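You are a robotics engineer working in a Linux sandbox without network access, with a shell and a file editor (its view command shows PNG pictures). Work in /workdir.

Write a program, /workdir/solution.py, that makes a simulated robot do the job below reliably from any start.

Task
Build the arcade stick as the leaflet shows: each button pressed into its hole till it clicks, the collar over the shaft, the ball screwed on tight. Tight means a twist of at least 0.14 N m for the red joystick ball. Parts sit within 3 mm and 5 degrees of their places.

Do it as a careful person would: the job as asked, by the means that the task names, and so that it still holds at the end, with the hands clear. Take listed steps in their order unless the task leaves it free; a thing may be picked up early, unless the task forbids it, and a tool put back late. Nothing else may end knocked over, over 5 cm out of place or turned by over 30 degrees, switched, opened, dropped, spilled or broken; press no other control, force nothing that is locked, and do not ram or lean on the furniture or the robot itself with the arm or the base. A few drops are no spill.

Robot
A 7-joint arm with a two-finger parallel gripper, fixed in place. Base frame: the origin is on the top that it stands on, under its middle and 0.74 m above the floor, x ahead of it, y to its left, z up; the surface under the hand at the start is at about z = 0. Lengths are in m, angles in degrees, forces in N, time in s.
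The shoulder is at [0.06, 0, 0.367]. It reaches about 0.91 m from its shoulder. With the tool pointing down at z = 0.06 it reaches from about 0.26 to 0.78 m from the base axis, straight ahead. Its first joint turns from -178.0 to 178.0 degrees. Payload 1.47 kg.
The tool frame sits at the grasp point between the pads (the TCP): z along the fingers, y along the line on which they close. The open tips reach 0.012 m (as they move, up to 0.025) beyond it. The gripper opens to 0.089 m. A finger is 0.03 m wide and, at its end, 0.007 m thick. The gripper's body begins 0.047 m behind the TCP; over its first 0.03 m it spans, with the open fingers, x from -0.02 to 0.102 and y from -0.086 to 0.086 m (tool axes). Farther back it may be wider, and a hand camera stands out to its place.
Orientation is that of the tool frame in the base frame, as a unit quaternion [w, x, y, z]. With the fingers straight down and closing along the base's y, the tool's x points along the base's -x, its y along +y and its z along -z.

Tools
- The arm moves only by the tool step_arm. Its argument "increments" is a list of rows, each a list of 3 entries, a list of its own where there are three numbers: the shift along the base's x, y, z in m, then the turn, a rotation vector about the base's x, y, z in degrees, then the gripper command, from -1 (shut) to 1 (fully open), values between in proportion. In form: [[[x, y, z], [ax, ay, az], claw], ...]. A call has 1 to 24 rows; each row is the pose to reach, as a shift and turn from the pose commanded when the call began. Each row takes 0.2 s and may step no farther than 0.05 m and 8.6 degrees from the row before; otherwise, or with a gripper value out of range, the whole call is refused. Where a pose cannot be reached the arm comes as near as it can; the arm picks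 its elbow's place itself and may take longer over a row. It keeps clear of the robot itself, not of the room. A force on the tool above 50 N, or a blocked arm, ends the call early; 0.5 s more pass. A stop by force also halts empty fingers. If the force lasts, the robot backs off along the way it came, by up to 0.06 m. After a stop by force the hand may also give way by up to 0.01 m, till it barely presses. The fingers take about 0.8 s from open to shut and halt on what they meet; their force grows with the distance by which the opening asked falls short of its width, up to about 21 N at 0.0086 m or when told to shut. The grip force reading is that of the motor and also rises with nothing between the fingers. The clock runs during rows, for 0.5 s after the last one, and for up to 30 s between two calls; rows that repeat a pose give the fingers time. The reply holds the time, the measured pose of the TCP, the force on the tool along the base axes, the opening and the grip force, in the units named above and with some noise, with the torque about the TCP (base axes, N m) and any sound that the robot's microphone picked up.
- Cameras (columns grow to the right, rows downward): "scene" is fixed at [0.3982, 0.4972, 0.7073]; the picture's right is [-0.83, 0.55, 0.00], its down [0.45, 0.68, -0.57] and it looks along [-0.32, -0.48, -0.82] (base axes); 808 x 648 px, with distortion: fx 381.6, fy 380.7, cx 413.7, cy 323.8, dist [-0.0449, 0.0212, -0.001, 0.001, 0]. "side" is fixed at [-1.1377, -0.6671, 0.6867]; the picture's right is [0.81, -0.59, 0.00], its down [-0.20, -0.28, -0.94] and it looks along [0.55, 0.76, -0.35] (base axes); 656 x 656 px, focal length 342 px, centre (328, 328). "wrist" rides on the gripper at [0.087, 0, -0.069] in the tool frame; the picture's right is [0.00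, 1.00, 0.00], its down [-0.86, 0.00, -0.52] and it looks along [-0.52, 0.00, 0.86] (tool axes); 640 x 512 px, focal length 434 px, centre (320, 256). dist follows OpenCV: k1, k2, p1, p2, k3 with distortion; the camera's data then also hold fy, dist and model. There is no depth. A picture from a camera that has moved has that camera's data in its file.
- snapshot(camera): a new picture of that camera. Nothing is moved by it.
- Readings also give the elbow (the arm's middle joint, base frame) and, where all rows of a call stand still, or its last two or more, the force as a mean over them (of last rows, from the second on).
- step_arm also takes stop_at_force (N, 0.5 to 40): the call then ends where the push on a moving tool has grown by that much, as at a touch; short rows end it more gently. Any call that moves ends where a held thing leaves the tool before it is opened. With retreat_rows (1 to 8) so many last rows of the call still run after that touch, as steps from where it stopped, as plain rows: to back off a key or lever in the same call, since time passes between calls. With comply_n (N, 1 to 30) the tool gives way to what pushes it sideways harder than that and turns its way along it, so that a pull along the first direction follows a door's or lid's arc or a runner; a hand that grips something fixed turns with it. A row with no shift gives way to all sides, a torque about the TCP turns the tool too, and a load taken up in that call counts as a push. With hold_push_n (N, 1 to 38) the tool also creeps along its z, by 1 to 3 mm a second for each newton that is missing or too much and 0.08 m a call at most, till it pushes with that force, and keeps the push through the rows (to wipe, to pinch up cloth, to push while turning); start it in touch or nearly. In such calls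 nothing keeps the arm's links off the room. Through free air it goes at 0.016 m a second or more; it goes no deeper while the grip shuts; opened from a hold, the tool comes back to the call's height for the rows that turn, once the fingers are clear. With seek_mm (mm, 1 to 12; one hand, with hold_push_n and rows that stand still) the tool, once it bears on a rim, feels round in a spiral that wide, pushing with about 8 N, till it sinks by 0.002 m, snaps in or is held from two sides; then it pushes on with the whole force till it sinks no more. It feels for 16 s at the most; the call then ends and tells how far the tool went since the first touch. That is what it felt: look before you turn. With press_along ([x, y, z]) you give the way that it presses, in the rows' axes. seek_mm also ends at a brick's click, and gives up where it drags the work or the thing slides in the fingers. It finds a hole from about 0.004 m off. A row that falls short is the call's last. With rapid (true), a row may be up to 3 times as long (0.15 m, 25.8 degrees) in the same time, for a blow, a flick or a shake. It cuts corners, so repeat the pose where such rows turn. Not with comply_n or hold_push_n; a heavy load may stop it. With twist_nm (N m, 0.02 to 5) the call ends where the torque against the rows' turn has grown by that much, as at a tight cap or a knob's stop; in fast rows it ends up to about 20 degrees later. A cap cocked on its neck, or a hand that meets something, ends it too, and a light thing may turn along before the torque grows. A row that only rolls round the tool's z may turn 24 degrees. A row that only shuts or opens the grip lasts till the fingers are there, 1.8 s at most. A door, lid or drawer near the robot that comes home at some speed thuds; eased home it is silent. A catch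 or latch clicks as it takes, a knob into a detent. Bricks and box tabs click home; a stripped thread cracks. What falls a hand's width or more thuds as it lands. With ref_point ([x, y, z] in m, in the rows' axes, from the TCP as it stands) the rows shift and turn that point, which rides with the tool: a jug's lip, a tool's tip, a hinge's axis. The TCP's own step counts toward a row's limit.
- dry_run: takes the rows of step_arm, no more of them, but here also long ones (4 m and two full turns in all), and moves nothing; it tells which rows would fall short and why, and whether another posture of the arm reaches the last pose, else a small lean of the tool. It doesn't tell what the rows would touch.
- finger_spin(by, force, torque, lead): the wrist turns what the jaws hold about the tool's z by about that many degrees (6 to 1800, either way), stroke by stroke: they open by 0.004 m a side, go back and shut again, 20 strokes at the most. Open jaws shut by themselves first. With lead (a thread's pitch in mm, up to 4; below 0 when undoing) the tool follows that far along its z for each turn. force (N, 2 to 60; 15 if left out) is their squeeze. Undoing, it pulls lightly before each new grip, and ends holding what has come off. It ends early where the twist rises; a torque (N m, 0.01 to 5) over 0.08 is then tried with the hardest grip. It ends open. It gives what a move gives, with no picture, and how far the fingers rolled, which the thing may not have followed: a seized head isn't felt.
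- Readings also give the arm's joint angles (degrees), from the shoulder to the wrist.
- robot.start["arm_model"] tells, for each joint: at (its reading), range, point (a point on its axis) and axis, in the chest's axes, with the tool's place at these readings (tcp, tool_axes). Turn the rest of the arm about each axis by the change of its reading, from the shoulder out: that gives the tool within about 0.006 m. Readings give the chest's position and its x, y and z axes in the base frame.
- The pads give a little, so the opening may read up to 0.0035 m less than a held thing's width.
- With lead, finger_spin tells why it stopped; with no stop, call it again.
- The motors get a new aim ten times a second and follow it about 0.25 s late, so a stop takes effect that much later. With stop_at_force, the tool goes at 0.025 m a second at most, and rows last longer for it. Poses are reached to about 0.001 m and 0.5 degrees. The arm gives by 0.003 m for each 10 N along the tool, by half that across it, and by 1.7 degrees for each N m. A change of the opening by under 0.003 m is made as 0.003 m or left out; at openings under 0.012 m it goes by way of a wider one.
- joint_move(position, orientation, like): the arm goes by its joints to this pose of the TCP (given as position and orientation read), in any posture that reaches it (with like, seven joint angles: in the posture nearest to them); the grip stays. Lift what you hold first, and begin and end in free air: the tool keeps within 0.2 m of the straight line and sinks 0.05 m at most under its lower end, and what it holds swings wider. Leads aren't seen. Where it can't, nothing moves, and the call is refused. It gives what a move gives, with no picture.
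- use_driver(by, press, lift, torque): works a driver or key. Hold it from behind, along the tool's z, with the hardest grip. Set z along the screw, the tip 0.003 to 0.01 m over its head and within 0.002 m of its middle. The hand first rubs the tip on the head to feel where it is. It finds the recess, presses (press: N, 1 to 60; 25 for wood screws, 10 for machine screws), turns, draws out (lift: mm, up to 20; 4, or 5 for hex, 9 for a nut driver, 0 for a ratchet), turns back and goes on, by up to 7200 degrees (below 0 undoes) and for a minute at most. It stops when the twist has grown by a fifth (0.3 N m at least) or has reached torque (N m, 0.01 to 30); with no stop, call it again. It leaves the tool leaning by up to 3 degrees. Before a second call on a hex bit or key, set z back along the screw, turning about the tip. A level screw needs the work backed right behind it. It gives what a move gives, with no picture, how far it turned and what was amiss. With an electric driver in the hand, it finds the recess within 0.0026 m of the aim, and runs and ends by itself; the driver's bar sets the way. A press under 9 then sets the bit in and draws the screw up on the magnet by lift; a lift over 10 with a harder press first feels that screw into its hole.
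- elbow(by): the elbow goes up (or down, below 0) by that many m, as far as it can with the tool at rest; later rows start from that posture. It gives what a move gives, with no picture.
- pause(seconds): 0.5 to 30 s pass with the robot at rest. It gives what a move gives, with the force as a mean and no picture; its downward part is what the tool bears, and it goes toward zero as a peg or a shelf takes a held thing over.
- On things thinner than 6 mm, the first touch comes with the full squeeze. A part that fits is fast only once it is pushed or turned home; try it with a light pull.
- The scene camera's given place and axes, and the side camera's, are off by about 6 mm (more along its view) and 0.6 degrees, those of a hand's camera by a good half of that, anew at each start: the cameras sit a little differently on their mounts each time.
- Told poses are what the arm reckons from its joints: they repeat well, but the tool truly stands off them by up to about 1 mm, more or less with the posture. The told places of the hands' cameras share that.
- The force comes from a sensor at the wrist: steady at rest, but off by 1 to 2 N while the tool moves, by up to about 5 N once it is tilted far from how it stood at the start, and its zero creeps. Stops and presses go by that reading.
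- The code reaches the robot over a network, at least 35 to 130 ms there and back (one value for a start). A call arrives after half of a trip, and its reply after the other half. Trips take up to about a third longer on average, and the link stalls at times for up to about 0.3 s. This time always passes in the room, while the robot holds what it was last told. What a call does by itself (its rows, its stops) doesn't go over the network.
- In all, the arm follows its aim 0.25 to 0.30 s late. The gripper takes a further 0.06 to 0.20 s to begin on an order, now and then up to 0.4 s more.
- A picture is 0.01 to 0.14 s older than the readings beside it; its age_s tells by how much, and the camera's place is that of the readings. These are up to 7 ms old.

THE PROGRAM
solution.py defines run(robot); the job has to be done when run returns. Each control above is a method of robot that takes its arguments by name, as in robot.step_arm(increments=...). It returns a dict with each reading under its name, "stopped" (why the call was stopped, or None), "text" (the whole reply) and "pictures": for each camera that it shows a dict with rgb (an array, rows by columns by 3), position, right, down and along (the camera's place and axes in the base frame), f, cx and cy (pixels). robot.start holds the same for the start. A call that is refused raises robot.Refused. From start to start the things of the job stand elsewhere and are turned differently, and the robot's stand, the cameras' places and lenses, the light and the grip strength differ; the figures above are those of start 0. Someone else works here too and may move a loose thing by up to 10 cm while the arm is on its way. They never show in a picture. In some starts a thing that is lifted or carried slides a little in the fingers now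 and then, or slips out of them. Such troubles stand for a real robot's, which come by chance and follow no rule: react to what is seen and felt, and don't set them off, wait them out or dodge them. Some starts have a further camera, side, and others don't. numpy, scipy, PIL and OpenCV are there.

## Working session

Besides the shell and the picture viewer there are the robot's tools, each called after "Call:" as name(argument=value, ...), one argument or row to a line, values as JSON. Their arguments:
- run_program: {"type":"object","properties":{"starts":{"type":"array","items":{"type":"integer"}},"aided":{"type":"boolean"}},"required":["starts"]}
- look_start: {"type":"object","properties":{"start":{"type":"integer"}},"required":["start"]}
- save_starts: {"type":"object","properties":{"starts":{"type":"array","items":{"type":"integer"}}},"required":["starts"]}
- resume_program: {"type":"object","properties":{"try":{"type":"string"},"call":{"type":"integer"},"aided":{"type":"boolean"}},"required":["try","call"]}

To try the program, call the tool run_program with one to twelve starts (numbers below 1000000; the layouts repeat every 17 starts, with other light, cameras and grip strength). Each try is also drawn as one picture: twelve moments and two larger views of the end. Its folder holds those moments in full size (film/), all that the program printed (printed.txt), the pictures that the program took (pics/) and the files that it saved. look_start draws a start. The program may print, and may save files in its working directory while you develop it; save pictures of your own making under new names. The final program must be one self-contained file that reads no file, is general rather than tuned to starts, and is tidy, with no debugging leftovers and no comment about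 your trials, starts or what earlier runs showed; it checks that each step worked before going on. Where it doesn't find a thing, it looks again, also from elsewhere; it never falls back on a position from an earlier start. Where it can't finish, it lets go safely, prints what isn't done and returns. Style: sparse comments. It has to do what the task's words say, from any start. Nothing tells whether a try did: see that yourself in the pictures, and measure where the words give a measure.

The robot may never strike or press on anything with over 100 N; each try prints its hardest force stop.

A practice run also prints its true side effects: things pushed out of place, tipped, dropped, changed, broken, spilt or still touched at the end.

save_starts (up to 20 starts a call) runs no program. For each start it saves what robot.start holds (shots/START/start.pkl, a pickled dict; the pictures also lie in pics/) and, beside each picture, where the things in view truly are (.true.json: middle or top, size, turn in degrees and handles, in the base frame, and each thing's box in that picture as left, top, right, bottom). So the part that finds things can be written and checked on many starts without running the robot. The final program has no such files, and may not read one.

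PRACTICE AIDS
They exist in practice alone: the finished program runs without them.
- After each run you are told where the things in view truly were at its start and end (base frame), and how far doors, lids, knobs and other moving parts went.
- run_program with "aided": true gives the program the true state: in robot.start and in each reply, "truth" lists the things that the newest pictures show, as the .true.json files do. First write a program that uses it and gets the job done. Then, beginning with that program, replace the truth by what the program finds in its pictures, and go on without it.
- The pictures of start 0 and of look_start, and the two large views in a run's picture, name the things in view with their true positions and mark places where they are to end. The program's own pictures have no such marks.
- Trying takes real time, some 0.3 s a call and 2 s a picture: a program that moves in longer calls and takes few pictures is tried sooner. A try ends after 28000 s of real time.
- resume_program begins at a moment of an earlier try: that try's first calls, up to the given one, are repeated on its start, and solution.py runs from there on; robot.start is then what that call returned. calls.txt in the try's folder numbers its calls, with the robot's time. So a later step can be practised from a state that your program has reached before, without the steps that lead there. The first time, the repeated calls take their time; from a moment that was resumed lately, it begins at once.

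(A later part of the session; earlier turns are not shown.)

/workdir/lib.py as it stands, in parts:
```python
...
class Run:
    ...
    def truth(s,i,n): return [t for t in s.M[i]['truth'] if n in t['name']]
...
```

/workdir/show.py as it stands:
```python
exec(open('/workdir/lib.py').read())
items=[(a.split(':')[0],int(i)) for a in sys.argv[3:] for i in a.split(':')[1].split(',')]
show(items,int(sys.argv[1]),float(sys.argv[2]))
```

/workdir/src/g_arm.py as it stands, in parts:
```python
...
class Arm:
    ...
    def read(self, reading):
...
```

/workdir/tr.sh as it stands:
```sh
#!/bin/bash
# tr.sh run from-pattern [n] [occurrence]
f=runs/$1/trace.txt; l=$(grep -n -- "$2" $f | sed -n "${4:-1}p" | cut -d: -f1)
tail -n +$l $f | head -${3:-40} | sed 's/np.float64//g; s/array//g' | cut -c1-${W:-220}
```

Call:
run_program(
  starts=[3,4,5,8,12,13,14,15,16,0,2],
  aided=true,
)

```text
start 3: the program ran to its end; ended at 473 s after 247 calls; force stops 0; side effects: none; picture: runs/012_start3/film.png
truly, at the start (base frame, m): arcade stick case middle [0.295, 0.209, 0.041], turned -85.0 degrees; white dust collar middle [0.375, 0.449, 0.013], turned -90.0 degrees; red joystick ball middle [0.375, 0.521, 0.022], turned -90.0 degrees; large red snap-in button middle [0.265, 0.521, 0.02], turned -90.0 degrees; large blue snap-in button middle [0.32, 0.449, 0.02], turned -90.0 degrees; large green snap-in button middle [0.271, -0.008, 0.02], turned -92.0 degrees; large red snap-in button middle [0.265, 0.449, 0.02], turned -90.0 degrees; large blue snap-in button middle [0.32, 0.521, 0.02], turned -90.0 degrees; large green snap-in button middle [0.268, -0.08, 0.02], turned -92.0 degrees; small yellow snap-in button middle [0.374, -0.1, 0.02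], turned -156.0 degrees; small white snap-in button middle [0.362, -0.031, 0.02], turned 87.0 degrees; stick parts tray middle [0.32, 0.485, 0.007], turned -90.0 degrees; yellow t-shirt middle [0.299, 0.717, 0.032], its own corners (two of the hem, then the upper outer ends) [[0.294, 0.796, 0.001], [0.303, 0.724, 0.001], [0.201, 0.668, 0.001], [0.376, 0.772, 0.001]], the middle of its top edge [0.277, 0.633, 0.005], 20% lying open
truly, at the end (base frame, m): arcade stick case middle [0.295, 0.209, 0.041], turned -85.0 degrees; white dust collar middle [0.276, 0.293, 0.057], turned -90.0 degrees; red joystick ball middle [0.276, 0.293, 0.092], turned -87.0 degrees; large red snap-in button middle [0.304, 0.154, 0.042], turned -135.0 degrees; large blue snap-in button middle [0.261, 0.106, 0.042], turned -124.0 degrees; large green snap-in button middle [0.26, 0.15, 0.042], turned -50.0 degrees; large red snap-in button middle [0.246, 0.193, 0.042], turned -108.0 degrees; large blue snap-in button middle [0.29, 0.197, 0.042], turned -116.0 degrees; large green snap-in button middle [0.305, 0.11, 0.042], turned -50.0 degrees; small yellow snap-in button middle [0.355, 0.158, 0.042], turned -114.0 degrees; small white snap-in button middle [0.359, 0.114, 0.042], turned 113.0 degrees; stick parts tray middle [0.32, 0.485, 0.007], turned -90.0 degrees; arcade stick leaflet middle [0.553, 0.208, 0.133], turned -91.0 degrees; button tray middle [0.324, -0.046, 0.006], turned -92.0 degrees
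done
real 1155 s, cpu 38 s

start 4: the program ran to its end; ended at 525 s after 255 calls; force stops 0; side effects: none; picture: runs/012_start4/film.png
truly, at the start (base frame, m): arcade stick case middle [0.283, 0.212, 0.041], turned -105.0 degrees; white dust collar middle [0.374, 0.472, 0.013], turned -89.0 degrees; red joystick ball middle [0.373, 0.544, 0.022], turned -89.0 degrees; large red snap-in button middle [0.263, 0.543, 0.02], turned -89.0 degrees; large blue snap-in button middle [0.319, 0.472, 0.02], turned -89.0 degrees; large green snap-in button middle [0.27, -0.021, 0.02], turned -80.0 degrees; large red snap-in button middle [0.264, 0.471, 0.02], turned -89.0 degrees; large blue snap-in button middle [0.318, 0.544, 0.02], turned -89.0 degrees; large green snap-in button middle [0.282, -0.092, 0.02], turned -80.0 degrees; small yellow snap-in button middle [0.37, -0.006, 0.02], turned 61.0 degrees; small white snap-in button middle [0.336, -0.083, 0.02], turned -80.0 degrees; stick parts tray middle [0.319, 0.508, 0.007], turned -89.0 degrees
truly, at the end (base frame, m): arcade stick case middle [0.283, 0.212, 0.041], turned -105.0 degrees; white dust collar middle [0.294, 0.296, 0.057], turned -96.0 degrees; red joystick ball middle [0.294, 0.297, 0.092], turned -91.0 degrees; large red snap-in button middle [0.232, 0.213, 0.042], turned -158.0 degrees; large blue snap-in button middle [0.216, 0.126, 0.042], turned -113.0 degrees; large green snap-in button middle [0.259, 0.115, 0.042], turned -47.0 degrees; large red snap-in button middle [0.272, 0.157, 0.042], turned -120.0 degrees; large blue snap-in button middle [0.274, 0.202, 0.042], turned -141.0 degrees; large green snap-in button middle [0.23, 0.168, 0.042], turned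 -17.0 degrees; small yellow snap-in button middle [0.322, 0.143, 0.042], turned 85.0 degrees; small white snap-in button middle [0.311, 0.101, 0.042], turned -50.0 degrees; stick parts tray middle [0.319, 0.508, 0.007], turned -89.0 degrees; arcade stick leaflet middle [0.584, 0.224, 0.133], turned -88.0 degrees; button tray middle [0.33, -0.047, 0.006], turned -80.0 degrees
done
real 1276 s, cpu 39 s

start 5: the program ran to its end; ended at 479 s after 246 calls; force stops 0; side effects: none; picture: runs/012_start5/film.png
truly, at the start (base frame, m): arcade stick case middle [0.258, -0.146, 0.041], turned -128.0 degrees; white dust collar middle [0.477, -0.054, 0.013], turned -135.0 degrees; red joystick ball middle [0.528, -0.003, 0.022], turned -135.0 degrees; large red snap-in button middle [0.45, 0.075, 0.02], turned -135.0 degrees; large blue snap-in button middle [0.438, -0.015, 0.02], turned -135.0 degrees; large green snap-in button middle [0.093, -0.299, 0.02], turned -140.0 degrees; large red snap-in button middle [0.399, 0.024, 0.02], turned -135.0 degrees; large blue snap-in button middle [0.489, 0.036, 0.02], turned -135.0 degrees; large green snap-in button middle [0.1, -0.432, 0.02], turned 116.0 degrees; small yellow snap-in button middle [0.128, -0.341, 0.02], turned -140.0 degrees; small white snap-in button middle [0.073, -0.387, 0.02], turned -140.0 degrees; arcade stick leaflet middle [0.404, -0.377, 0.133], turned -137.0 degrees; button tray middle [0.101, -0.364, 0.006], turned -140.0 degrees; stick parts tray middle [0.463, 0.011, 0.007], turned -135.0 degrees
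truly, at the end (base frame, m): arcade stick case middle [0.258, -0.146, 0.041], turned -128.0 degrees; white dust collar middle [0.301, -0.071, 0.057], turned -144.0 degrees; red joystick ball middle [0.301, -0.072, 0.092], turned -135.0 degrees; large red snap-in button middle [0.227, -0.192, 0.042], turned 151.0 degrees; large blue snap-in button middle [0.164, -0.199, 0.042], turned 145.0 degrees; large green snap-in button middle [0.192, -0.165, 0.042], turned -90.0 degrees; large red snap-in button middle [0.212, -0.124, 0.042], turned 173.0 degrees; large blue snap-in button middle [0.246, -0.152, 0.042], turned 180.0 degrees; large green snap-in button middle [0.198, -0.226, 0.042], turned 139.0 degrees; small yellow snap-in button middle [0.268, -0.224, 0.042], turned -118.0 degrees; small white snap-in button middle [0.241, -0.259, 0.042], turned -109.0 degrees; stick parts tray middle [0.464, 0.01, 0.007], turned -135.0 degrees; arcade stick leaflet middle [0.404, -0.377, 0.133], turned -137.0 degrees; button tray middle [0.101, -0.364, 0.006], turned -140.0 degrees; yellow t-shirt middle [0.613, 0.189, 0.032], its own corners (two of the hem, then the upper outer ends) [[0.665, 0.248, 0.001], [0.62, 0.191, 0.001], [0.508, 0.224, 0.001], [0.706, 0.174, 0.001]], the middle of its top edge [0.538, 0.146, 0.005], 20% lying open
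done
real 1203 s, cpu 37 s

start 8: the program ran to its end; ended at 487 s after 243 calls; force stops 0; side effects: none; picture: runs/012_start8/film.png
truly, at the start (base frame, m): arcade stick case middle [0.279, 0.23, 0.041], turned -109.0 degrees; white dust collar middle [0.328, 0.468, 0.013], turned -87.0 degrees; red joystick ball middle [0.325, 0.54, 0.022], turned -87.0 degrees; large red snap-in button middle [0.215, 0.534, 0.02], turned -87.0 degrees; large blue snap-in button middle [0.274, 0.465, 0.02], turned -87.0 degrees; large green snap-in button middle [0.221, -0.001, 0.02], turned -93.0 degrees; large red snap-in button middle [0.219, 0.462, 0.02], turned -87.0 degrees; large blue snap-in button middle [0.27, 0.537, 0.02], turned -87.0 degrees; large green snap-in button middle [0.217, -0.073, 0.02], turned -93.0 degrees; small yellow snap-in button middle [0.328, -0.037, 0.02], turned 137.0 degrees; small white snap-in button middle [0.319, -0.099, 0.02], turned 96.0 degrees; arcade stick leaflet middle [0.536, 0.208, 0.133], turned -88.0 degrees; button tray middle [0.274, -0.041, 0.006], turned -93.0 degrees
truly, at the end (base frame, m): arcade stick case middle [0.279, 0.23, 0.041], turned -109.0 degrees; white dust collar middle [0.296, 0.314, 0.057], turned -93.0 degrees; red joystick ball middle [0.296, 0.314, 0.092], turned -90.0 degrees; large red snap-in button middle [0.228, 0.235, 0.042], turned -100.0 degrees; large blue snap-in button middle [0.207, 0.149, 0.042], turned -102.0 degrees; large green snap-in button middle [0.248, 0.135, 0.042], turned -17.0 degrees; large red snap-in button middle [0.265, 0.176, 0.042], turned -118.0 degrees; large blue snap-in button middle [0.27, 0.221, 0.042], turned -110.0 degrees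; large green snap-in button middle [0.223, 0.19, 0.042], turned 6.0 degrees; small yellow snap-in button middle [0.314, 0.159, 0.042], turned 180.0 degrees; small white snap-in button middle [0.299, 0.117, 0.042], turned 142.0 degrees; stick parts tray middle [0.272, 0.501, 0.007], turned -87.0 degrees; arcade stick leaflet middle [0.536, 0.208, 0.133], turned -88.0 degrees; button tray middle [0.274, -0.041, 0.006], turned -93.0 degrees; yellow t-shirt middle [0.249, 0.717, 0.032], its own corners (two of the hem, then the upper outer ends) [[0.244, 0.796, 0.001], [0.253, 0.724, 0.001], [0.151, 0.668, 0.001], [0.326, 0.772, 0.001]], the middle of its top edge [0.227, 0.633, 0.005], 20% lying open
done
real 1259 s, cpu 41 s

start 12: the program ran to its end; ended at 384 s after 292 calls; force stops 0; side effects: st ball is still touched; picture: runs/012_start12/film.png
truly, at the start (base frame, m): arcade stick case middle [0.364, -0.107, 0.041], turned -139.0 degrees; white dust collar middle [0.541, 0.009, 0.013], turned -135.0 degrees; red joystick ball middle [0.592, 0.06, 0.022], turned -135.0 degrees; large red snap-in button middle [0.514, 0.137, 0.02], turned -135.0 degrees; large blue snap-in button middle [0.502, 0.048, 0.02], turned -135.0 degrees; large green snap-in button middle [0.171, -0.226, 0.02], turned -140.0 degrees; large red snap-in button middle [0.463, 0.086, 0.02], turned -135.0 degrees; large blue snap-in button middle [0.553, 0.099, 0.02], turned -135.0 degrees; large green snap-in button middle [0.116, -0.272, 0.02], turned -140.0 degrees; small yellow snap-in button middle [0.206, -0.268, 0.02], turned -140.0 degrees; small white snap-in button middle [0.176, -0.338, 0.02], turned 123.0 degrees; yellow t-shirt middle [0.683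, 0.26, 0.032], its own corners (two of the hem, then the upper outer ends) [[0.736, 0.319, 0.001], [0.691, 0.262, 0.001], [0.579, 0.295, 0.001], [0.776, 0.244, 0.001]], the middle of its top edge [0.608, 0.216, 0.005], 20% lying open; stick parts tray middle [0.528, 0.073, 0.007], turned -135.0 degrees
truly, at the end (base frame, m): arcade stick case middle [0.364, -0.107, 0.041], turned -139.0 degrees; white dust collar middle [0.42, -0.042, 0.057], turned -141.0 degrees; red joystick ball middle [0.42, -0.043, 0.123], turned -163.0 degrees; large red snap-in button middle [0.324, -0.146, 0.042], turned -179.0 degrees; large blue snap-in button middle [0.261, -0.14, 0.042], turned 179.0 degrees; large green snap-in button middle [0.295, -0.113, 0.042], turned -96.0 degrees; large red snap-in button middle [0.322, -0.077, 0.042], turned -159.0 degrees; large blue snap-in button middle [0.351, -0.11, 0.042], turned -165.0 degrees; large green snap-in button middle [0.29, -0.173, 0.042], turned -108.0 degrees; small yellow snap-in button middle [0.358, -0.186, 0.042], turned -113.0 degrees; small white snap-in button middle [0.325, -0.214, 0.042], turned 130.0 degrees; stick parts tray middle [0.528, 0.073, 0.007], turned -135.0 degrees; arcade stick leaflet middle [0.536, -0.262, 0.133], turned -130.0 degrees; button tray middle [0.179, -0.291, 0.006], turned -140.0 degrees; yellow t-shirt middle [0.683, 0.26, 0.032], its own corners (two of the hem, then the upper outer ends) [[0.736, 0.319, 0.001], [0.691, 0.262, 0.001], [0.579, 0.295, 0.001], [0.776, 0.244, 0.001]], the middle of its top edge [0.608, 0.216, 0.005], 20% lying open
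ball: the hand didn't get there (stopped in row 10: the held thing left the tool; the commanded pose is now the measured one)
ball: the thread didn't take
ball: the thread didn't take
ball: the thread didn't take
ball: the thread didn't take
ball: the thread didn't take
not done: ball
real 1108 s, cpu 41 s

start 13: the program ran to its end; ended at 495 s after 244 calls; force stops 0; side effects: none; picture: runs/012_start13/film.png
truly, at the start (base frame, m): arcade stick case middle [0.316, -0.137, 0.041], turned -134.0 degrees; white dust collar middle [0.477, 0.017, 0.013], turned -135.0 degrees; red joystick ball middle [0.528, 0.068, 0.022], turned -135.0 degrees; large red snap-in button middle [0.45, 0.146, 0.02], turned -135.0 degrees; large blue snap-in button middle [0.438, 0.056, 0.02], turned -135.0 degrees; large green snap-in button middle [0.086, -0.337, 0.02], turned -113.0 degrees; large red snap-in button middle [0.399, 0.095, 0.02], turned -135.0 degrees; large blue snap-in button middle [0.489, 0.107, 0.02], turned -135.0 degrees; large green snap-in button middle [0.125, -0.271, 0.02], turned -34.0 degrees; small yellow snap-in button middle [0.091, -0.236, 0.02], turned -125.0 degrees; small white snap-in button middle [0.049, -0.295, 0.02], turned -125.0 degrees; stick parts tray middle [0.463, 0.081, 0.007], turned -135.0 degrees; yellow t-shirt middle [0.613, 0.26, 0.032], its own corners (two of the hem, then the upper outer ends) [[0.665, 0.319, 0.001], [0.62, 0.262, 0.001], [0.508, 0.295, 0.001], [0.706, 0.244, 0.001]], the middle of its top edge [0.538, 0.216, 0.005], 20% lying open; arcade stick leaflet middle [0.489, -0.266, 0.133], turned -137.0 degrees
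truly, at the end (base frame, m): arcade stick case middle [0.316, -0.137, 0.041], turned -134.0 degrees; white dust collar middle [0.367, -0.067, 0.057], turned -148.0 degrees; red joystick ball middle [0.366, -0.067, 0.092], turned -133.0 degrees; large red snap-in button middle [0.28, -0.18, 0.042], turned 167.0 degrees; large blue snap-in button middle [0.217, -0.18, 0.042], turned 164.0 degrees; large green snap-in button middle [0.249, -0.211, 0.042], turned -80.0 degrees; large red snap-in button middle [0.272, -0.111, 0.042], turned 175.0 degrees; large blue snap-in button middle [0.304, -0.142, 0.042], turned -175.0 degrees; large green snap-in button middle [0.249, -0.15, 0.042], turned 6.0 degrees; small yellow snap-in button middle [0.318, -0.216, 0.042], turned -81.0 degrees; small white snap-in button middle [0.288, -0.248, 0.042], turned -76.0 degrees; arcade stick leaflet middle [0.489, -0.266, 0.133], turned -137.0 degrees; stick parts tray middle [0.463, 0.081, 0.007], turned -135.0 degrees; button tray middle [0.07, -0.265, 0.006], turned -125.0 degrees; yellow t-shirt middle [0.613, 0.26, 0.032], its own corners (two of the hem, then the upper outer ends) [[0.665, 0.319, 0.001], [0.62, 0.262, 0.001], [0.508, 0.295, 0.001], [0.706, 0.244, 0.001]], the middle of its top edge [0.538, 0.216, 0.005], 20% lying open
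done
real 1179 s, cpu 36 s

start 14: the program ran to its end; ended at 529 s after 294 calls; force stops 0; side effects: none; picture: runs/012_start14/film.png
truly, at the start (base frame, m): arcade stick case middle [0.304, 0.11, 0.041], turned -96.0 degrees; white dust collar middle [0.373, 0.367, 0.013], turned -90.0 degrees; red joystick ball middle [0.373, 0.439, 0.022], turned -90.0 degrees; large red snap-in button middle [0.263, 0.439, 0.02], turned -90.0 degrees; large blue snap-in button middle [0.318, 0.367, 0.02], turned -90.0 degrees; large green snap-in button middle [0.286, -0.098, 0.02], turned -101.0 degrees; large red snap-in button middle [0.263, 0.367, 0.02], turned -90.0 degrees; large blue snap-in button middle [0.318, 0.439, 0.02], turned -90.0 degrees; large green snap-in button middle [0.272, -0.169, 0.02], turned -101.0 degrees; small yellow snap-in button middle [0.34, -0.108, 0.02], turned -101.0 degrees; small white snap-in button middle [0.357, -0.172, 0.02], turned -48.0 degrees; arcade stick leaflet middle [0.567, 0.109, 0.133], turned -87.0 degrees; stick parts tray middle [0.318, 0.403, 0.007], turned -90.0 degrees; yellow filament spool middle [0.58, 0.651, 0.09], turned -105.0 degrees
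truly, at the end (base frame, m): arcade stick case middle [0.304, 0.11, 0.041], turned -97.0 degrees; white dust collar middle [0.302, 0.195, 0.057], turned -100.0 degrees; red joystick ball middle [0.302, 0.195, 0.092], turned -35.0 degrees; large red snap-in button middle [0.302, 0.053, 0.042], turned -144.0 degrees; large blue snap-in button middle [0.251, 0.015, 0.042], turned -142.0 degrees; large green snap-in button middle [0.258, 0.058, 0.042], turned -63.0 degrees; large red snap-in button middle [0.253, 0.103, 0.042], turned -120.0 degrees; large blue snap-in button middle [0.297, 0.098, 0.042], turned 88.0 degrees; large green snap-in button middle [0.295, 0.01, 0.042], turned -63.0 degrees; small yellow snap-in button middle [0.354, 0.048, 0.042], turned -69.0 degrees; small white snap-in button middle [0.349, 0.004, 0.042], turned -20.0 degrees; stick parts tray middle [0.318, 0.403, 0.007], turned -90.0 degrees; arcade stick leaflet middle [0.567, 0.109, 0.133], turned -87.0 degrees; button tray middle [0.333, -0.144, 0.006], turned -101.0 degrees
red button: the red part doesn't go in
blue button: the hand didn't get there (stopped in row 11: the held thing left the tool; the commanded pose is now the measured one)
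ball: the hand didn't get there (stopped in row 7: the held thing left the tool; the commanded pose is now the measured one)
done
real 1352 s, cpu 44 s

start 15: the program ran to its end; ended at 466 s after 246 calls; force stops 0; side effects: none; picture: runs/012_start15/film.png
truly, at the start (base frame, m): arcade stick case middle [0.253, -0.141, 0.041], turned -155.0 degrees; white dust collar middle [0.477, -0.054, 0.013], turned -135.0 degrees; red joystick ball middle [0.528, -0.003, 0.022], turned -135.0 degrees; large red snap-in button middle [0.45, 0.075, 0.02], turned -135.0 degrees; large blue snap-in button middle [0.438, -0.015, 0.02], turned -135.0 degrees; large green snap-in button middle [0.075, -0.3, 0.02], turned -135.0 degrees; large red snap-in button middle [0.399, 0.024, 0.02], turned -135.0 degrees; large blue snap-in button middle [0.489, 0.036, 0.02], turned -135.0 degrees; large green snap-in button middle [0.024, -0.351, 0.02], turned -135.0 degrees; small yellow snap-in button middle [0.114, -0.339, 0.02], turned -135.0 degrees; small white snap-in button middle [0.091, -0.392, 0.02], turned -2.0 degrees; button tray middle [0.088, -0.364, 0.006], turned -135.0 degrees; arcade stick leaflet middle [0.394, -0.373, 0.133], turned -140.0 degrees
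truly, at the end (base frame, m): arcade stick case middle [0.253, -0.141, 0.041], turned -155.0 degrees; white dust collar middle [0.325, -0.095, 0.057], turned -146.0 degrees; red joystick ball middle [0.325, -0.095, 0.092], turned -149.0 degrees; large red snap-in button middle [0.204, -0.168, 0.042], turned -146.0 degrees; large blue snap-in button middle [0.145, -0.145, 0.042], turned 13.0 degrees; large green snap-in button middle [0.186, -0.128, 0.042], turned -106.0 degrees; large red snap-in button middle [0.221, -0.101, 0.042], turned 111.0 degrees; large blue snap-in button middle [0.24, -0.141, 0.042], turned -173.0 degrees; large green snap-in button middle [0.163, -0.185, 0.042], turned -149.0 degrees; small yellow snap-in button middle [0.226, -0.216, 0.042], turned -98.0 degrees; small white snap-in button middle [0.186, -0.234, 0.042], turned 21.0 degrees; stick parts tray middle [0.463, 0.01, 0.007], turned -135.0 degrees; arcade stick leaflet middle [0.394, -0.373, 0.133], turned -140.0 degrees; button tray middle [0.088, -0.364, 0.006], turned -135.0 degrees; yellow t-shirt middle [0.613, 0.189, 0.032], its own corners (two of the hem, then the upper outer ends) [[0.665, 0.248, 0.001], [0.62, 0.191, 0.001], [0.508, 0.224, 0.001], [0.706, 0.174, 0.001]], the middle of its top edge [0.537, 0.146, 0.005], 20% lying open
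done
real 1188 s, cpu 37 s

start 16: the program ran to its end; ended at 513 s after 251 calls; force stops 0; side effects: none; picture: runs/012_start16/film.png
truly, at the start (base frame, m): arcade stick case middle [0.442, 0.017, 0.041], turned -149.0 degrees; white dust collar middle [0.653, 0.123, 0.013], turned -135.0 degrees; red joystick ball middle [0.704, 0.174, 0.022], turned -135.0 degrees; large red snap-in button middle [0.627, 0.252, 0.02], turned -135.0 degrees; large blue snap-in button middle [0.615, 0.162, 0.02], turned -135.0 degrees; large green snap-in button middle [0.252, -0.123, 0.02], turned -135.0 degrees; large red snap-in button middle [0.576, 0.201, 0.02], turned -135.0 degrees; large blue snap-in button middle [0.665, 0.213, 0.02], turned -135.0 degrees; large green snap-in button middle [0.201, -0.174, 0.02], turned -135.0 degrees; small yellow snap-in button middle [0.287, -0.245, 0.02], turned 115.0 degrees; small white snap-in button middle [0.32, -0.189, 0.02], turned 118.0 degrees; stick parts tray middle [0.64, 0.187, 0.007], turned -135.0 degrees
truly, at the end (base frame, m): arcade stick case middle [0.442, 0.017, 0.041], turned -149.0 degrees; white dust collar middle [0.508, 0.071, 0.057], turned -140.0 degrees; red joystick ball middle [0.508, 0.071, 0.092], turned -133.0 degrees; large red snap-in button middle [0.406, 0.053, 0.042], turned -157.0 degrees; large blue snap-in button middle [0.335, 0.001, 0.042], turned -158.0 degrees; large green snap-in button middle [0.373, 0.022, 0.042], turned -97.0 degrees; large red snap-in button middle [0.396, -0.016, 0.042], turned -162.0 degrees; large blue snap-in button middle [0.429, 0.016, 0.042], turned -166.0 degrees; large green snap-in button middle [0.358, -0.037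, 0.042], turned -50.0 degrees; small yellow snap-in button middle [0.423, -0.06, 0.042], turned 154.0 degrees; small white snap-in button middle [0.386, -0.083, 0.042], turned 133.0 degrees; stick parts tray middle [0.64, 0.187, 0.007], turned -135.0 degrees; arcade stick leaflet middle [0.637, -0.195, 0.133], turned -136.0 degrees; button tray middle [0.265, -0.187, 0.006], turned -135.0 degrees; yellow t-shirt middle [0.789, 0.366, 0.032], its own corners (two of the hem, then the upper outer ends) [[0.842, 0.425, 0.001], [0.797, 0.368, 0.001], [0.685, 0.401, 0.001], [0.882, 0.35, 0.001]], the middle of its top edge [0.714, 0.322, 0.005], 20% lying open
done
real 1201 s, cpu 39 s

start 0: the program ran to its end; ended at 482 s after 247 calls; force stops 0; side effects: none; picture: runs/012_start0/film.png
truly, at the start (base frame, m): arcade stick case middle [0.327, -0.028, 0.041], turned -133.0 degrees; white dust collar middle [0.547, 0.088, 0.013], turned -135.0 degrees; red joystick ball middle [0.598, 0.138, 0.022], turned -135.0 degrees; large red snap-in button middle [0.52, 0.216, 0.02], turned -135.0 degrees; large blue snap-in button middle [0.508, 0.126, 0.02], turned -135.0 degrees; large green snap-in button middle [0.137, -0.165, 0.02], turned -122.0 degrees; large red snap-in button middle [0.47, 0.165, 0.02], turned -135.0 degrees; large blue snap-in button middle [0.559, 0.177, 0.02], turned -135.0 degrees; large green snap-in button middle [0.098, -0.225, 0.02], turned -122.0 degrees; small yellow snap-in button middle [0.183, -0.194, 0.02], turned -122.0 degrees; small white snap-in button middle [0.191, -0.257, 0.02], turned 84.0 degrees; arcade stick leaflet middle [0.55, -0.174, 0.133], turned -130.0 degrees; button tray middle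 [0.164, -0.224, 0.006], turned -122.0 degrees
truly, at the end (base frame, m): arcade stick case middle [0.327, -0.028, 0.041], turned -132.0 degrees; white dust collar middle [0.375, 0.043, 0.057], turned -135.0 degrees; red joystick ball middle [0.375, 0.043, 0.092], turned -138.0 degrees; large red snap-in button middle [0.292, -0.072, 0.042], turned -175.0 degrees; large blue snap-in button middle [0.228, -0.073, 0.042], turned 126.0 degrees; large green snap-in button middle [0.259, -0.042, 0.042], turned 13.0 degrees; large red snap-in button middle [0.282, -0.003, 0.042], turned -163.0 degrees; large blue snap-in button middle [0.314, -0.033, 0.042], turned -167.0 degrees; large green snap-in button middle [0.261, -0.103, 0.042], turned -72.0 degrees; small yellow snap-in button middle [0.33, -0.107, 0.042], turned -98.0 degrees; small white snap-in button middle [0.301, -0.139, 0.042], turned 116.0 degrees; stick parts tray middle [0.534, 0.151, 0.007], turned -135.0 degrees; arcade stick leaflet middle [0.55, -0.174, 0.133], turned -130.0 degrees; button tray middle [0.164, -0.224, 0.006], turned -122.0 degrees
done
real 1227 s, cpu 38 s

start 2: the program ran to its end; ended at 567 s after 248 calls; force stops 0; side effects: none; picture: runs/012_start2/film.png
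truly, at the start (base frame, m): arcade stick case middle [0.265, 0.003, 0.041], turned -103.0 degrees; white dust collar middle [0.374, 0.252, 0.013], turned -91.0 degrees; red joystick ball middle [0.375, 0.324, 0.022], turned -91.0 degrees; large red snap-in button middle [0.265, 0.326, 0.02], turned -91.0 degrees; large blue snap-in button middle [0.319, 0.253, 0.02], turned -91.0 degrees; large green snap-in button middle [0.265, -0.209, 0.02], turned -90.0 degrees; large red snap-in button middle [0.264, 0.254, 0.02], turned -91.0 degrees; large blue snap-in button middle [0.32, 0.325, 0.02], turned -91.0 degrees; large green snap-in button middle [0.265, -0.281, 0.02], turned -90.0 degrees; small yellow snap-in button middle [0.372, -0.275, 0.02], turned 2.0 degrees; small white snap-in button middle [0.32, -0.281, 0.02], turned -90.0 degrees; arcade stick leaflet middle [0.543, -0.022, 0.133], turned -87.0 degrees; button tray middle [0.32, -0.245, 0.006], turned -90.0 degrees
truly, at the end (base frame, m): arcade stick case middle [0.265, 0.003, 0.041], turned -103.0 degrees; white dust collar middle [0.272, 0.089, 0.057], turned -109.0 degrees; red joystick ball middle [0.273, 0.089, 0.092], turned -96.0 degrees; large red snap-in button middle [0.256, -0.052, 0.042], turned -161.0 degrees; large blue snap-in button middle [0.201, -0.084, 0.042], turned -88.0 degrees; large green snap-in button middle [0.213, -0.042, 0.042], turned -8.0 degrees; large red snap-in button middle [0.214, 0.003, 0.042], turned -95.0 degrees; large blue snap-in button middle [0.256, -0.007, 0.042], turned -149.0 degrees; large green snap-in button middle [0.244, -0.094, 0.042], turned 5.0 degrees; small yellow snap-in button middle [0.307, -0.064, 0.042], turned 17.0 degrees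; small white snap-in button middle [0.296, -0.107, 0.042], turned -70.0 degrees; stick parts tray middle [0.319, 0.289, 0.007], turned -91.0 degrees; arcade stick leaflet middle [0.543, -0.022, 0.133], turned -87.0 degrees; button tray middle [0.32, -0.245, 0.006], turned -90.0 degrees
done
real 1357 s, cpu 39 s
```

```bash
cd /workdir && W=230 ./tr.sh 012_start12 ">> pick ball" 120 | grep -v "fit_part.*0\.[0-6][0-9] ("
```

```text
>> pick ball
>> find ball
>> approach 0.12
218 step_ 7  t=282.5 [592.1  61.7 120.3] F [ 0.1 -0.2 -0.2] Tz 0.0 w=50.8 J [23, 63, -38, 64, -141, -64, -1]  
      stance [591.7  61.5  33.9] [160.   0.   0.] r=0.535 best cost 0.38 room 0.050
219 snap wrist #53
      fit_part ball [592.5  59.7   2.4] [0. 0.] 1.00 (0.004, 0.004, 0.002, 0)
      fit_part ball [593.6  59.3   0. ] [ 0. -0.] 1.00 (0.004, 0.004, 0, 0)
220 step_ 3  t=283.9 [593.7  59.3  64. ] F [ 0.2 -0.2 -0.9] Tz 0.01 w=50.8 J [22, 69, -36, 62, -139, -59, -2]  
221 step_ 5 {'stop_at_force': 6} t=286.0 [593.8  59.5  33. ] F [-0.2 -0.1 -0.6] Tz 0.0 w=50.8 J [21, 72, -36, 61, -138, -57, -2]  
222 snap wrist #54
      fit_part ball [591.5  60.    5. ] [0. 0.] 1.00 (0.004, 0.004, 0.002, 0)
      fit_part ball [591.5  60.    5. ] [0. 0.] 1.00 (0.004, 0.004, 0, 0)
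223 step_ 2  t=287.3 [591.8  60.2  37.9] F [-0.2 -0.4 -0.7] Tz 0.01 w=50.8 J [21, 72, -36, 61, -138, -58, -2]  
224 step_ 1  t=288.5 [591.8  60.1  37.9] F [ 0.3 -0.5 -0.5] Tz 0.01 w=34.5 J [21, 72, -36, 61, -138, -58, -2]  
225 step_ 4  t=289.8 [591.8  60.1  53.1] F [ 0.1 -0.2 -1.1] Tz 0.01 w=34.5 J [22, 70, -37, 62, -138, -59, -2]  
>> start_thread
>> hover (-0.085, -0.012) 0.083 1.5707963267948966
>> approach 0.12699933983363806
227 step_ 13  t=292.6 [464.6 -14.5 127. ] F [-0.3 -0.1 -0.3] Tz 0.01 w=0.0 J [26, 38, -40, 110, -145, -44, -11] stopped in row 10: the held thing left the tool; the commanded pose is now the measured on 
!! approach the hand didn't get there (stopped in row 10: the held thing left the tool; the commanded pose is now the measured one)
!! hover the hand didn't get there (stopped in row 10: the held thing left the tool; the commanded pose is now the measured one)
!! start_thread the hand didn't get there (stopped in row 10: the held thing left the tool; the commanded pose is now the measured one)
>> recover
228 step_ 3  t=293.7 [464.1 -14.2 147.3] F [ 0.  -0.3 -0.5] Tz 0.01 w=0.0 J [28, 36, -42, 109, -147, -46, -9]  
>> approach 0.172
230 step_ 3  t=295.1 [420.  -42.6 171.8] F [-0.3  0.3 -0.7] Tz -0.01 w=0.0 J [29, 26, -46, 119, -152, -44, -12]  
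      stance [420.  -42.5 172. ] [165.   0.   0.] r=0.362 best cost 0.05 room 0.165
231 snap wrist #55
>> seen_at ball (-0.085, -0.012)
      fit_case (1, ([ 363.2, -107.1]), (220.65), None, 0.68)
      search_case (([ 363., -107.]), 221, 0.99)
      fit_case (1, ([ 363.2, -107.1]), (220.65), None, 0.68)
>> pick ball
>> find ball
>> approach 0.19
233 step_ 3  t=297.2 [464.7 -13.5 189.8] F [-0.1 -0.2 -0.3] Tz 0.01 w=0.0 J [30, 32, -44, 107, -151, -51, -10]  
      stance [464.6 -14.5 190. ] [165.   0.   0.] r=0.405 best cost 0.04 room 0.177
234 snap wrist #56
>> scan
      fit_part ball [559.5  44.3  -0. ] [0. 0.] 1.00 (0.006, 0.006, 0.003, 0)
>> approach 0.12
236 step_ 5  t=300.1 [559.8  45.2 120.1] F [-0.3 -0.3 -0.5] Tz 0.0 w=50.5 J [24, 55, -35, 79, -145, -57, -14]  
      stance [559.5  44.3  33. ] [170.   0.   0.] r=0.501 best cost 0.16 room 0.056
237 snap wrist #57
      fit_part ball [556.7  43.8   2.3] [0. 0.] 1.00 (0.004, 0.004, 0.002, 0)
      fit_part ball [557.8  43.5   0. ] [ 0. -0.] 1.00 (0.004, 0.004, 0, 0)
238 step_ 3  t=301.6 [558.5  43.3  64.6] F [-0.5 -0.4 -0.4] Tz 0.01 w=50.5 J [22, 60, -33, 79, -142, -51, -16]  
239 step_ 5 {'stop_at_force': 6} t=303.6 [558.   43.8  33.4] F [0.2 0.4 0.1] Tz 0.0 w=50.5 J [22, 63, -32, 78, -141, -49, -16]  
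240 snap wrist #58
      fit_part ball [555.4  44.1   4.6] [0. 0.] 0.98 (0.004, 0.004, 0.002, 0)
      fit_part ball [555.1  44.1   5. ] [ 0. -0.] 0.93 (0.004, 0.004, 0, 0)
241 step_ 2  t=304.9 [555.1  44.3  37.7] F [ 0.1  0.3 -0.5] Tz 0.01 w=50.5 J [22, 62, -32, 79, -141, -49, -17]  
242 step_ 1  t=306.0 [555.1  44.2  37.7] F [-0.2  0.  -0.5] Tz 0.01 w=33.9 J [22, 62, -32, 79, -141, -49, -17]  
243 step_ 4  t=307.4 [555.   44.2  53. ] F [-0.5 -0.2 -1.1] Tz 0.0 w=33.9 J [22, 60, -32, 80, -141, -50, -16]  
>> start_thread
>> hover (-0.085, -0.012) 0.083 1.5707963267948966
>> approach 0.1269997359390019
245 step_ 11  t=310.4 [419.7 -42.2 126.7] F [ 0.1 -0.1 -0.9] Tz 0.0 w=33.6 J [23, 31, -40, 120, -148, -39, -21]  
      stance [419.9 -42.8 116. ] [170.    0.   -0.2] r=0.362 best cost 0.00 room 0.154
246 snap wrist #59
>> see_held
      fit_part ball [420.3 -41.9  93.5] [-0.1  0. ] 0.90 (0.0002, 0.001, 0.003, 0.003)
      held [-0.5  0.9 33. ] [ 0.  -0.2]
      fit_case (1, ([ 363.2, -106.9]), (220.57), None, 0.9)
247 step_ 4  t=312.1 [419.2 -43.2 120.2] F [ 0.1 -0.2 -0.9] Tz 0.01 w=33.6 J [22, 31, -39, 120, -147, -38, -22]  
248 snap wrist #60
>> see_held
      fit_part ball [419.7 -42.9  87.4] [-0.1  0. ] 0.90 (0.0002, 0.001, 0.003, 0.003)
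      held [-0.4  1.  33. ] [ 0.  -0.2]
      fit_case (1, ([ 363.2, -106.6]), (220.58), None, 0.91)
249 step_ 2  t=313.5 [420.4 -42.2 120.1] F [-0.1 -0.2 -1.2] Tz 0.01 w=33.6 J [22, 31, -39, 120, -147, -38, -22]  
250 step_ 10 {'stop_at_force': 3} t=315.6 [420.3 -41.5 114.8] F [-0.3  0.1 -0.5] Tz -0.01 w=33.6 J [22, 32, -38, 120, -146, -37, -22] stopped in row 8: the force on the tool changed by as much as was asked; the commanded pos 
251 step_ 14  t=319.0 [420.  -41.  114.7] F [ 0.  -0.5 -0.8] Tz 0.0 w=33.6 J [38, 42, -60, 124, -125, -46, 48]  
252 step_ 11 {'stop_at_force': 3} t=321.8 [419.6 -40.6 119.2] F [-0.2 -0.3 -1. ] Tz 0.01 w=33.6 J [39, 42, -61, 124, -126, -46, 48]  
!! start_thread the thread didn't take
>> recover
253 step_ 3  t=322.9 [419.1 -40.4 139.5] F [-0.1  0.1 -0.7] Tz -0.01 w=33.6 J [41, 40, -64, 124, -128, -48, 51]  
>> start_thread
>> hover (-0.085, -0.012) 0.083 1.5707963267948966
>> approach 0.12702051290775265
255 step_ 3  t=324.3 [419.5 -42.4 126.8] F [-0.2  0.  -1. ] Tz 0.0 w=33.6 J [37, 40, -60, 123, -129, -46, 41]  
      stance [418.8 -41.7 116. ] [89.9  0.  -0.2] r=0.361 best cost 0.00 room 0.153
256 snap wrist #61
>> see_held
      fit_part ball [420.1 -43.6  94.4] [ 0.2 -0. ] 0.88 (0.0002, 0.001, 0.003, 0.003)
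      held [-0.5  0.9 32.4] [ 0.  -0.2]
      fit_case (1, ([ 363.7, -107.2]), (220.55), None, 0.91)
257 step_ 4  t=326.0 [419.3 -41.2 119.4] F [-0.3 -0.2 -0.8] Tz 0.01 w=33.6 J [37, 40, -59, 124, -128, -45, 41]  
258 snap wrist #62
>> see_held
      fit_part ball [419.7 -42.7  87.4] [-0.3  0.1] 1.00 (0.0002, 0.001, 0.003, 0.003)
      held [-0.3  1.  32.6] [ 0.  -0.2]
      fit_case (1, ([ 363.4, -107.2]), (220.52), None, 0.9)
259 step_ 2  t=327.3 [420.2 -41.3 119.5] F [-0.2  0.  -0.6] Tz 0.01 w=33.6 J [37, 40, -59, 123, -128, -45, 40]  
260 step_ 10 {'stop_at_force': 3} t=329.4 [420.3 -40.9 114.6] F [-0.2  0.   0.2] Tz 0.0 w=33.6 J [36, 41, -58, 123, -127, -45, 39] stopped in row 8: the force on the tool changed by as much as was asked; the commanded pos 
261 step_ 14  t=332.8 [421.3 -40.4 114.5] F [-0.2 -0.2 -0.9] Tz 0.01 w=33.6 J [46, 55, -72, 126, -111, -57, 118]  
262 step_ 11 {'stop_at_force': 3} t=335.6 [421.9 -40.2 119.7] F [-0.5 -0.3 -1.1] Tz -0.01 w=33.6 J [46, 55, -73, 125, -112, -58, 119]  
!! start_thread the thread didn't take
>> recover
263 step_ 3  t=336.8 [421.3 -40.5 139.3] F [-0.2 -0.1 -1.3] Tz -0.01 w=33.6 J [48, 54, -76, 125, -115, -60, 121]  
>> start_thread
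>> hover (-0.085, -0.012) 0.083 1.5707963267948966
>> approach 0.12660597850858699
265 step_ 14  t=340.3 [419.4 -42.4 126.7] F [-0.1 -0.1 -0.6] Tz 0.01 w=33.6 J [36, 39, -58, 123, -130, -45, 42]  
      stance [419.2 -42.4 115.6] [89.9  0.  -0.2] r=0.362 best cost 0.00 room 0.152
266 snap wrist #63
>> see_held
      fit_part ball [420.2 -43.8  94.6] [ 0.2 -0. ] 0.90 (0.0002, 0.001, 0.003, 0.003)
      held [-0.4  0.8 32.6] [ 0.  -0.2]
      fit_case (1, ([ 363.7, -107.2]), (220.54), None, 0.91)
267 step_ 4  t=342.1 [419.6 -41.5 119. ] F [-0.3  0.  -1. ] Tz 0.01 w=33.6 J [36, 39, -58, 123, -129, -44, 41]  
268 snap wrist #64
>> see_held
      fit_part ball [420.2 -43.1  86.7] [-0.2 -0. ] 0.95 (0.0002, 0.001, 0.003, 0.003)
      held [-0.3  1.2 32.6] [ 0.  -0.2]
      fit_case (1, ([ 363.6, -107.2]), (220.53), None, 0.9)
269 step_ 10 {'stop_at_force': 3} t=344.5 [419.7 -41.6 114.5] F [-0.1  0.2  0.2] Tz 0.0 w=33.6 J [36, 40, -57, 123, -129, -44, 41] stopped in row 8: the force on the tool changed by as much as was asked; the commanded pos 
270 step_ 14  t=347.9 [421.4 -40.7 114.6] F [ 0.   0.1 -0.6] Tz 0.01 w=33.6 J [46, 55, -72, 125, -112, -57, 119]  
271 step_ 11 {'stop_at_force': 3} t=350.7 [421.3 -40.5 119.6] F [-0.2  0.  -1. ] Tz 0.0 w=33.6 J [46, 54, -72, 125, -113, -57, 119]  
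```

```bash
cd /workdir && grep -n '!!' runs/012_start14/trace.txt; grep -h "held \[" runs/012_start14/trace.txt | head -40;  grep -h "held \[" runs/012_start12/trace.txt | head -40
```

```text
174:!! lower_onto the red part doesn't go in
312:!! approach the hand didn't get there (stopped in row 11: the held thing left the tool; the commanded pose is now the measured one)
313:!! hover the hand didn't get there (stopped in row 11: the held thing left the tool; the commanded pose is now the measured one)
538:!! approach the hand didn't get there (stopped in row 7: the held thing left the tool; the commanded pose is now the measured one)
539:!! hover the hand didn't get there (stopped in row 7: the held thing left the tool; the commanded pose is now the measured one)
540:!! start_thread the hand didn't get there (stopped in row 7: the held thing left the tool; the commanded pose is now the measured one)
      held [ 0.1  0.3 39.6] [-0.1 -0.1]
      held [ 0.3  0.4 39.7] [-0.2 -0.1]
      held [-0.1  0.1 39.3] [-0.  -0.3]
      held [ 0.4  0.  38.6] [-0.1 -0.3]
      held [ 0.1  0.3 39.9] [-0.2 -0.2]
      held [ 0.4  0.2 39.5] [-0.3 -0.2]
      held [-0.   0.2 39.5] [-0.2 -0.2]
      held [ 0.4  0.3 39.6] [-0.2 -0.2]
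      held [-0.3  0.2 39.5] [-0.1  0. ]
      held [ 0.1  0.2 38.7] [-0.1  0. ]
      held [ 0.   0.2 39.8] [-0.  -0.2]
      held [ 0.1  0.2 39.3] [-0.  -0.2]
      held [ 0.2  0.4 39.7] [-0.1  0.1]
      held [ 0.4  0.4 39.8] [-0.1  0.1]
      held [-0.   0.2 40.1] [0.1 0.2]
      held [ 0.1  0.3 39.9] [0.1 0.2]
      held [-0.5  0.  39.5] [ 0.4 -0. ]
      held [-0.4  0.3 39.7] [0.4 0. ]
      held [ 0.2  0.2 33.1] [-0.5  0.1]
      held [ 0.1  0.4 32.9] [-0.5  0.1]
      held [ 0.3  0.1 33.2] [-0.1 -0.4]
      held [ 0.3  0.2 32.9] [-0.1 -0.4]
      held [ 0.1  0.5 39.2] [-0.  -0.1]
      held [ 0.1  0.4 39.2] [-0.  -0.1]
      held [-0.1  0.5 39.3] [-0.   0.3]
      held [-0.1  0.8 39.6] [-0.1  0.3]
      held [ 0.3  0.4 39.5] [-0.2  0.2]
      held [ 0.4  0.3 39.3] [-0.2  0.2]
      held [-0.2  0.2 40.3] [ 0.3 -0. ]
      held [ 0.1  0.3 40.1] [ 0.2 -0. ]
      held [-0.   0.3 39.5] [-0.4  0.1]
      held [ 0.1  0.5 39.2] [-0.4  0.1]
      held [ 0.1  0.4 40. ] [-0.2 -0.1]
      held [ 0.3  0.5 39.7] [-0.2 -0.1]
      held [ 0.4  0.4 40.1] [0. 0.]
      held [ 0.6  0.4 39.4] [ 0.1 -0. ]
      held [-0.1  0.6 40.2] [-0.   0.1]
      held [-0.1  0.4 40.4] [-0.1  0.1]
      held [ 0.   0.4 34. ] [ 0.4 -0.2]
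      held [ 0.   0.3 33.9] [ 0.4 -0.2]
      held [-0.5  0.9 33. ] [ 0.  -0.2]
      held [-0.4  1.  33. ] [ 0.  -0.2]
      held [-0.5  0.9 32.4] [ 0.  -0.2]
      held [-0.3  1.  32.6] [ 0.  -0.2]
      held [-0.4  0.8 32.6] [ 0.  -0.2]
      held [-0.3  1.2 32.6] [ 0.  -0.2]
      held [-0.4  1.1 32.6] [ 0.  -0.2]
      held [-0.4  0.9 32.4] [ 0.  -0.2]
      held [-0.4  0.9 32.6] [ 0.  -0.2]
      held [-0.4  1.  32.4] [ 0.  -0.2]
```

```bash
cd /workdir && cat > t_tr.py <<'E'
exec(open('lib.py').read())
R=Run(sys.argv[1]); pat=sys.argv[2]
for i in range(int(sys.argv[3]),int(sys.argv[4])):
    if i<len(R.M): print(i,[(t['centre'],t['size'],t['yaw'],t['tilt']) for t in R.truth(i,pat)])
E
python3 t_tr.py 012_start12 ball 52 62; python3 show.py 3 1.0 012_start12:54,56,57,58,59,61; sed -n 150,200p runs/012_start14/trace.txt | cut -c1-200
```

```text
52 [([0.592, 0.06, 0.022], [0.035, 0.035, 0.034], -135.0, 0)]
53 [([0.592, 0.06, 0.022], [0.035, 0.035, 0.034], -135.0, 0)]
54 [([0.592, 0.06, 0.022], [0.035, 0.035, 0.034], -135.0, 0)]
55 [([0.556, 0.045, 0.021], [0.035, 0.035, 0.034], 20.0, 146)]
56 [([0.556, 0.045, 0.021], [0.035, 0.035, 0.034], 20.0, 146)]
57 [([0.556, 0.045, 0.021], [0.035, 0.035, 0.034], 20.0, 146)]
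58 [([0.556, 0.045, 0.021], [0.035, 0.035, 0.034], 20.0, 146)]
59 [([0.421, -0.042, 0.109], [0.035, 0.035, 0.034], 8.0, 146)]
60 [([0.421, -0.043, 0.103], [0.035, 0.035, 0.034], 8.0, 146)]
61 [([0.42, -0.044, 0.11], [0.035, 0.035, 0.034], -72.0, 145)]
72 step_ 4 {'stop_at_force': 6} t=102.6 [262.8 368.   44.6] F [-0.1  0.   0. ] Tz 0.0 w=49.7 J [22, 62, 57, 109, 109, -52, -33]  
73 snap wrist #19
      fit_part red [261.7 367.6   4.8] [0. 0.] 0.88 (0.004, 0.004, 0.002, 0)
      fit_part red [261.9 367.5   5. ] [-0. -0.] 0.88 (0.004, 0.004, 0, 0)
74 step_ 2  t=103.9 [263.7 366.2  47.3] F [-0.1  0.3  0.1] Tz 0.0 w=49.7 J [21, 62, 57, 110, 110, -52, -34]  
75 step_ 1  t=105.7 [263.6 366.2  47.2] F [ 0.  -0.2  0.8] Tz 0.0 w=33.7 J [21, 62, 58, 109, 110, -53, -34]  
76 step_ 4  t=107.1 [263.8 365.9  61.9] F [-0.1  0.  -0.2] Tz -0.01 w=33.7 J [20, 61, 59, 110, 112, -54, -35]  
>> hover (0.012, -0.05) 0.049
>> approach 0.13349992103679686
78 step_ 15  t=110.9 [252.1 104.3 133.6] F [-0.1  0.2  0. ] Tz 0.01 w=33.7 J [-45, 26, 89, 154, 131, -35, -31]  
      stance [252.4 104.4  88.5] [-90.   -0.2  -0.2] r=0.219 best cost 0.13 room 0.066
79 snap wrist #20
>> see_held
      fit_part red [250.1 106.   91.4] [-0.3  0. ] 0.97 (0.0002, 0.001, 0.003, 0.003)
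      held [ 0.1  0.3 39.9] [-0.2 -0.2]
      fit_case (1, array([302.7, 110.6]), np.float64(263.62), None, 0.85)
80 step_ 5  t=112.9 [253.9 102.1  95.5] F [ 0.   0.1 -0.2] Tz 0.0 w=33.7 J [-29, 24, 72, 157, 121, -27, -21]  
81 snap wrist #21
>> see_held
      fit_part red [252.2 103.8  53.5] [-0.2 -0.4] 0.96 (0.0002, 0.001, 0.003, 0.003)
      held [ 0.4  0.2 39.5] [-0.3 -0.2]
      fit_case (1, array([302.9, 110.5]), np.float64(263.57), None, 0.83)
>> lower_onto 0.049 0.005 0.0025
82 step_ 5 {'stop_at_force': 12} t=115.0 [253.5 103.   86.2] F [-0.5  0.2  0. ] Tz 0.01 w=33.7 J [-24, 24, 68, 157, 117, -25, -17]  
!! lower_onto the red part doesn't go in
>> recover
83 step_ 3  t=116.2 [253.7 103.1 105.9] F [-0.1  0.1 -0.2] Tz 0.0 w=33.7 J [-34, 24, 77, 156, 124, -29, -24]  
>> hover (0.012, -0.05) 0.049
>> approach 0.13351242017409132
85 step_ 4  t=117.8 [252.6 104.5 133.4] F [ 0.  -0.2 -0.2] Tz 0.0 w=33.7 J [-46, 25, 89, 154, 131, -35, -32]  
      stance [252.1 104.5  88.5] [-90.1  -0.3  -0.2] r=0.219 best cost 0.13 room 0.066
86 snap wrist #22
>> see_held
      fit_part red [251.  106.3  91.1] [-0.  0.] 0.93 (0.0002, 0.001, 0.003, 0.003)
      held [-0.   0.2 39.5] [-0.2 -0.2]
      fit_case (1, array([303. , 110.7]), np.float64(263.64), None, 0.87)
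87 step_ 5  t=119.8 [253.3 101.5  95.5] F [ 0.1 -0.1  0. ] Tz 0.01 w=33.7 J [-29, 24, 72, 156, 122, -27, -22]  
88 snap wrist #23
>> see_held
      fit_part red [251.5 103.1  53.3] [-0.  -0.1] 0.94 (0.0002, 0.001, 0.003, 0.003)
      held [ 0.4  0.3 39.6] [-0.2 -0.2]
      fit_case (1, array([303. , 110.3]), np.float64(263.6), None, 0.82)
89 step_ 2  t=121.2 [254.  102.6  95.3] F [ 0.  -0.1 -0.1] Tz 0.01 w=33.7 J [-29, 24, 72, 156, 122, -27, -22]  
>> lower_onto 0.049 0.005 0.0025
90 step_ 5 {'stop_at_force': 12} t=122.8 [253.8 102.7  83.6] F [-0.2  0.  -0.1] Tz 0.01 w=33.7 J [-23, 24, 66, 157, 117, -25, -17]  
91 step_ 1  t=123.8 [253.9 102.6  83.6] F [ 0.  -0.1  0.2] Tz 0.01 w=43.2 J [-24, 25, 67, 157, 117, -25, -18]  
92 snap wrist #24
>> seen_at red (0.012, -0.05)
      fit_case (1, array([302.8, 110.3]), np.float64(263.55), None, 0.76)
      fit_part red [252.2 103.6  29.7] [0. 0.] 0.98 (0.0005, 0.0005, 0.003, 0)
>> press (0.012, -0.05) 0.060688529404773914
```

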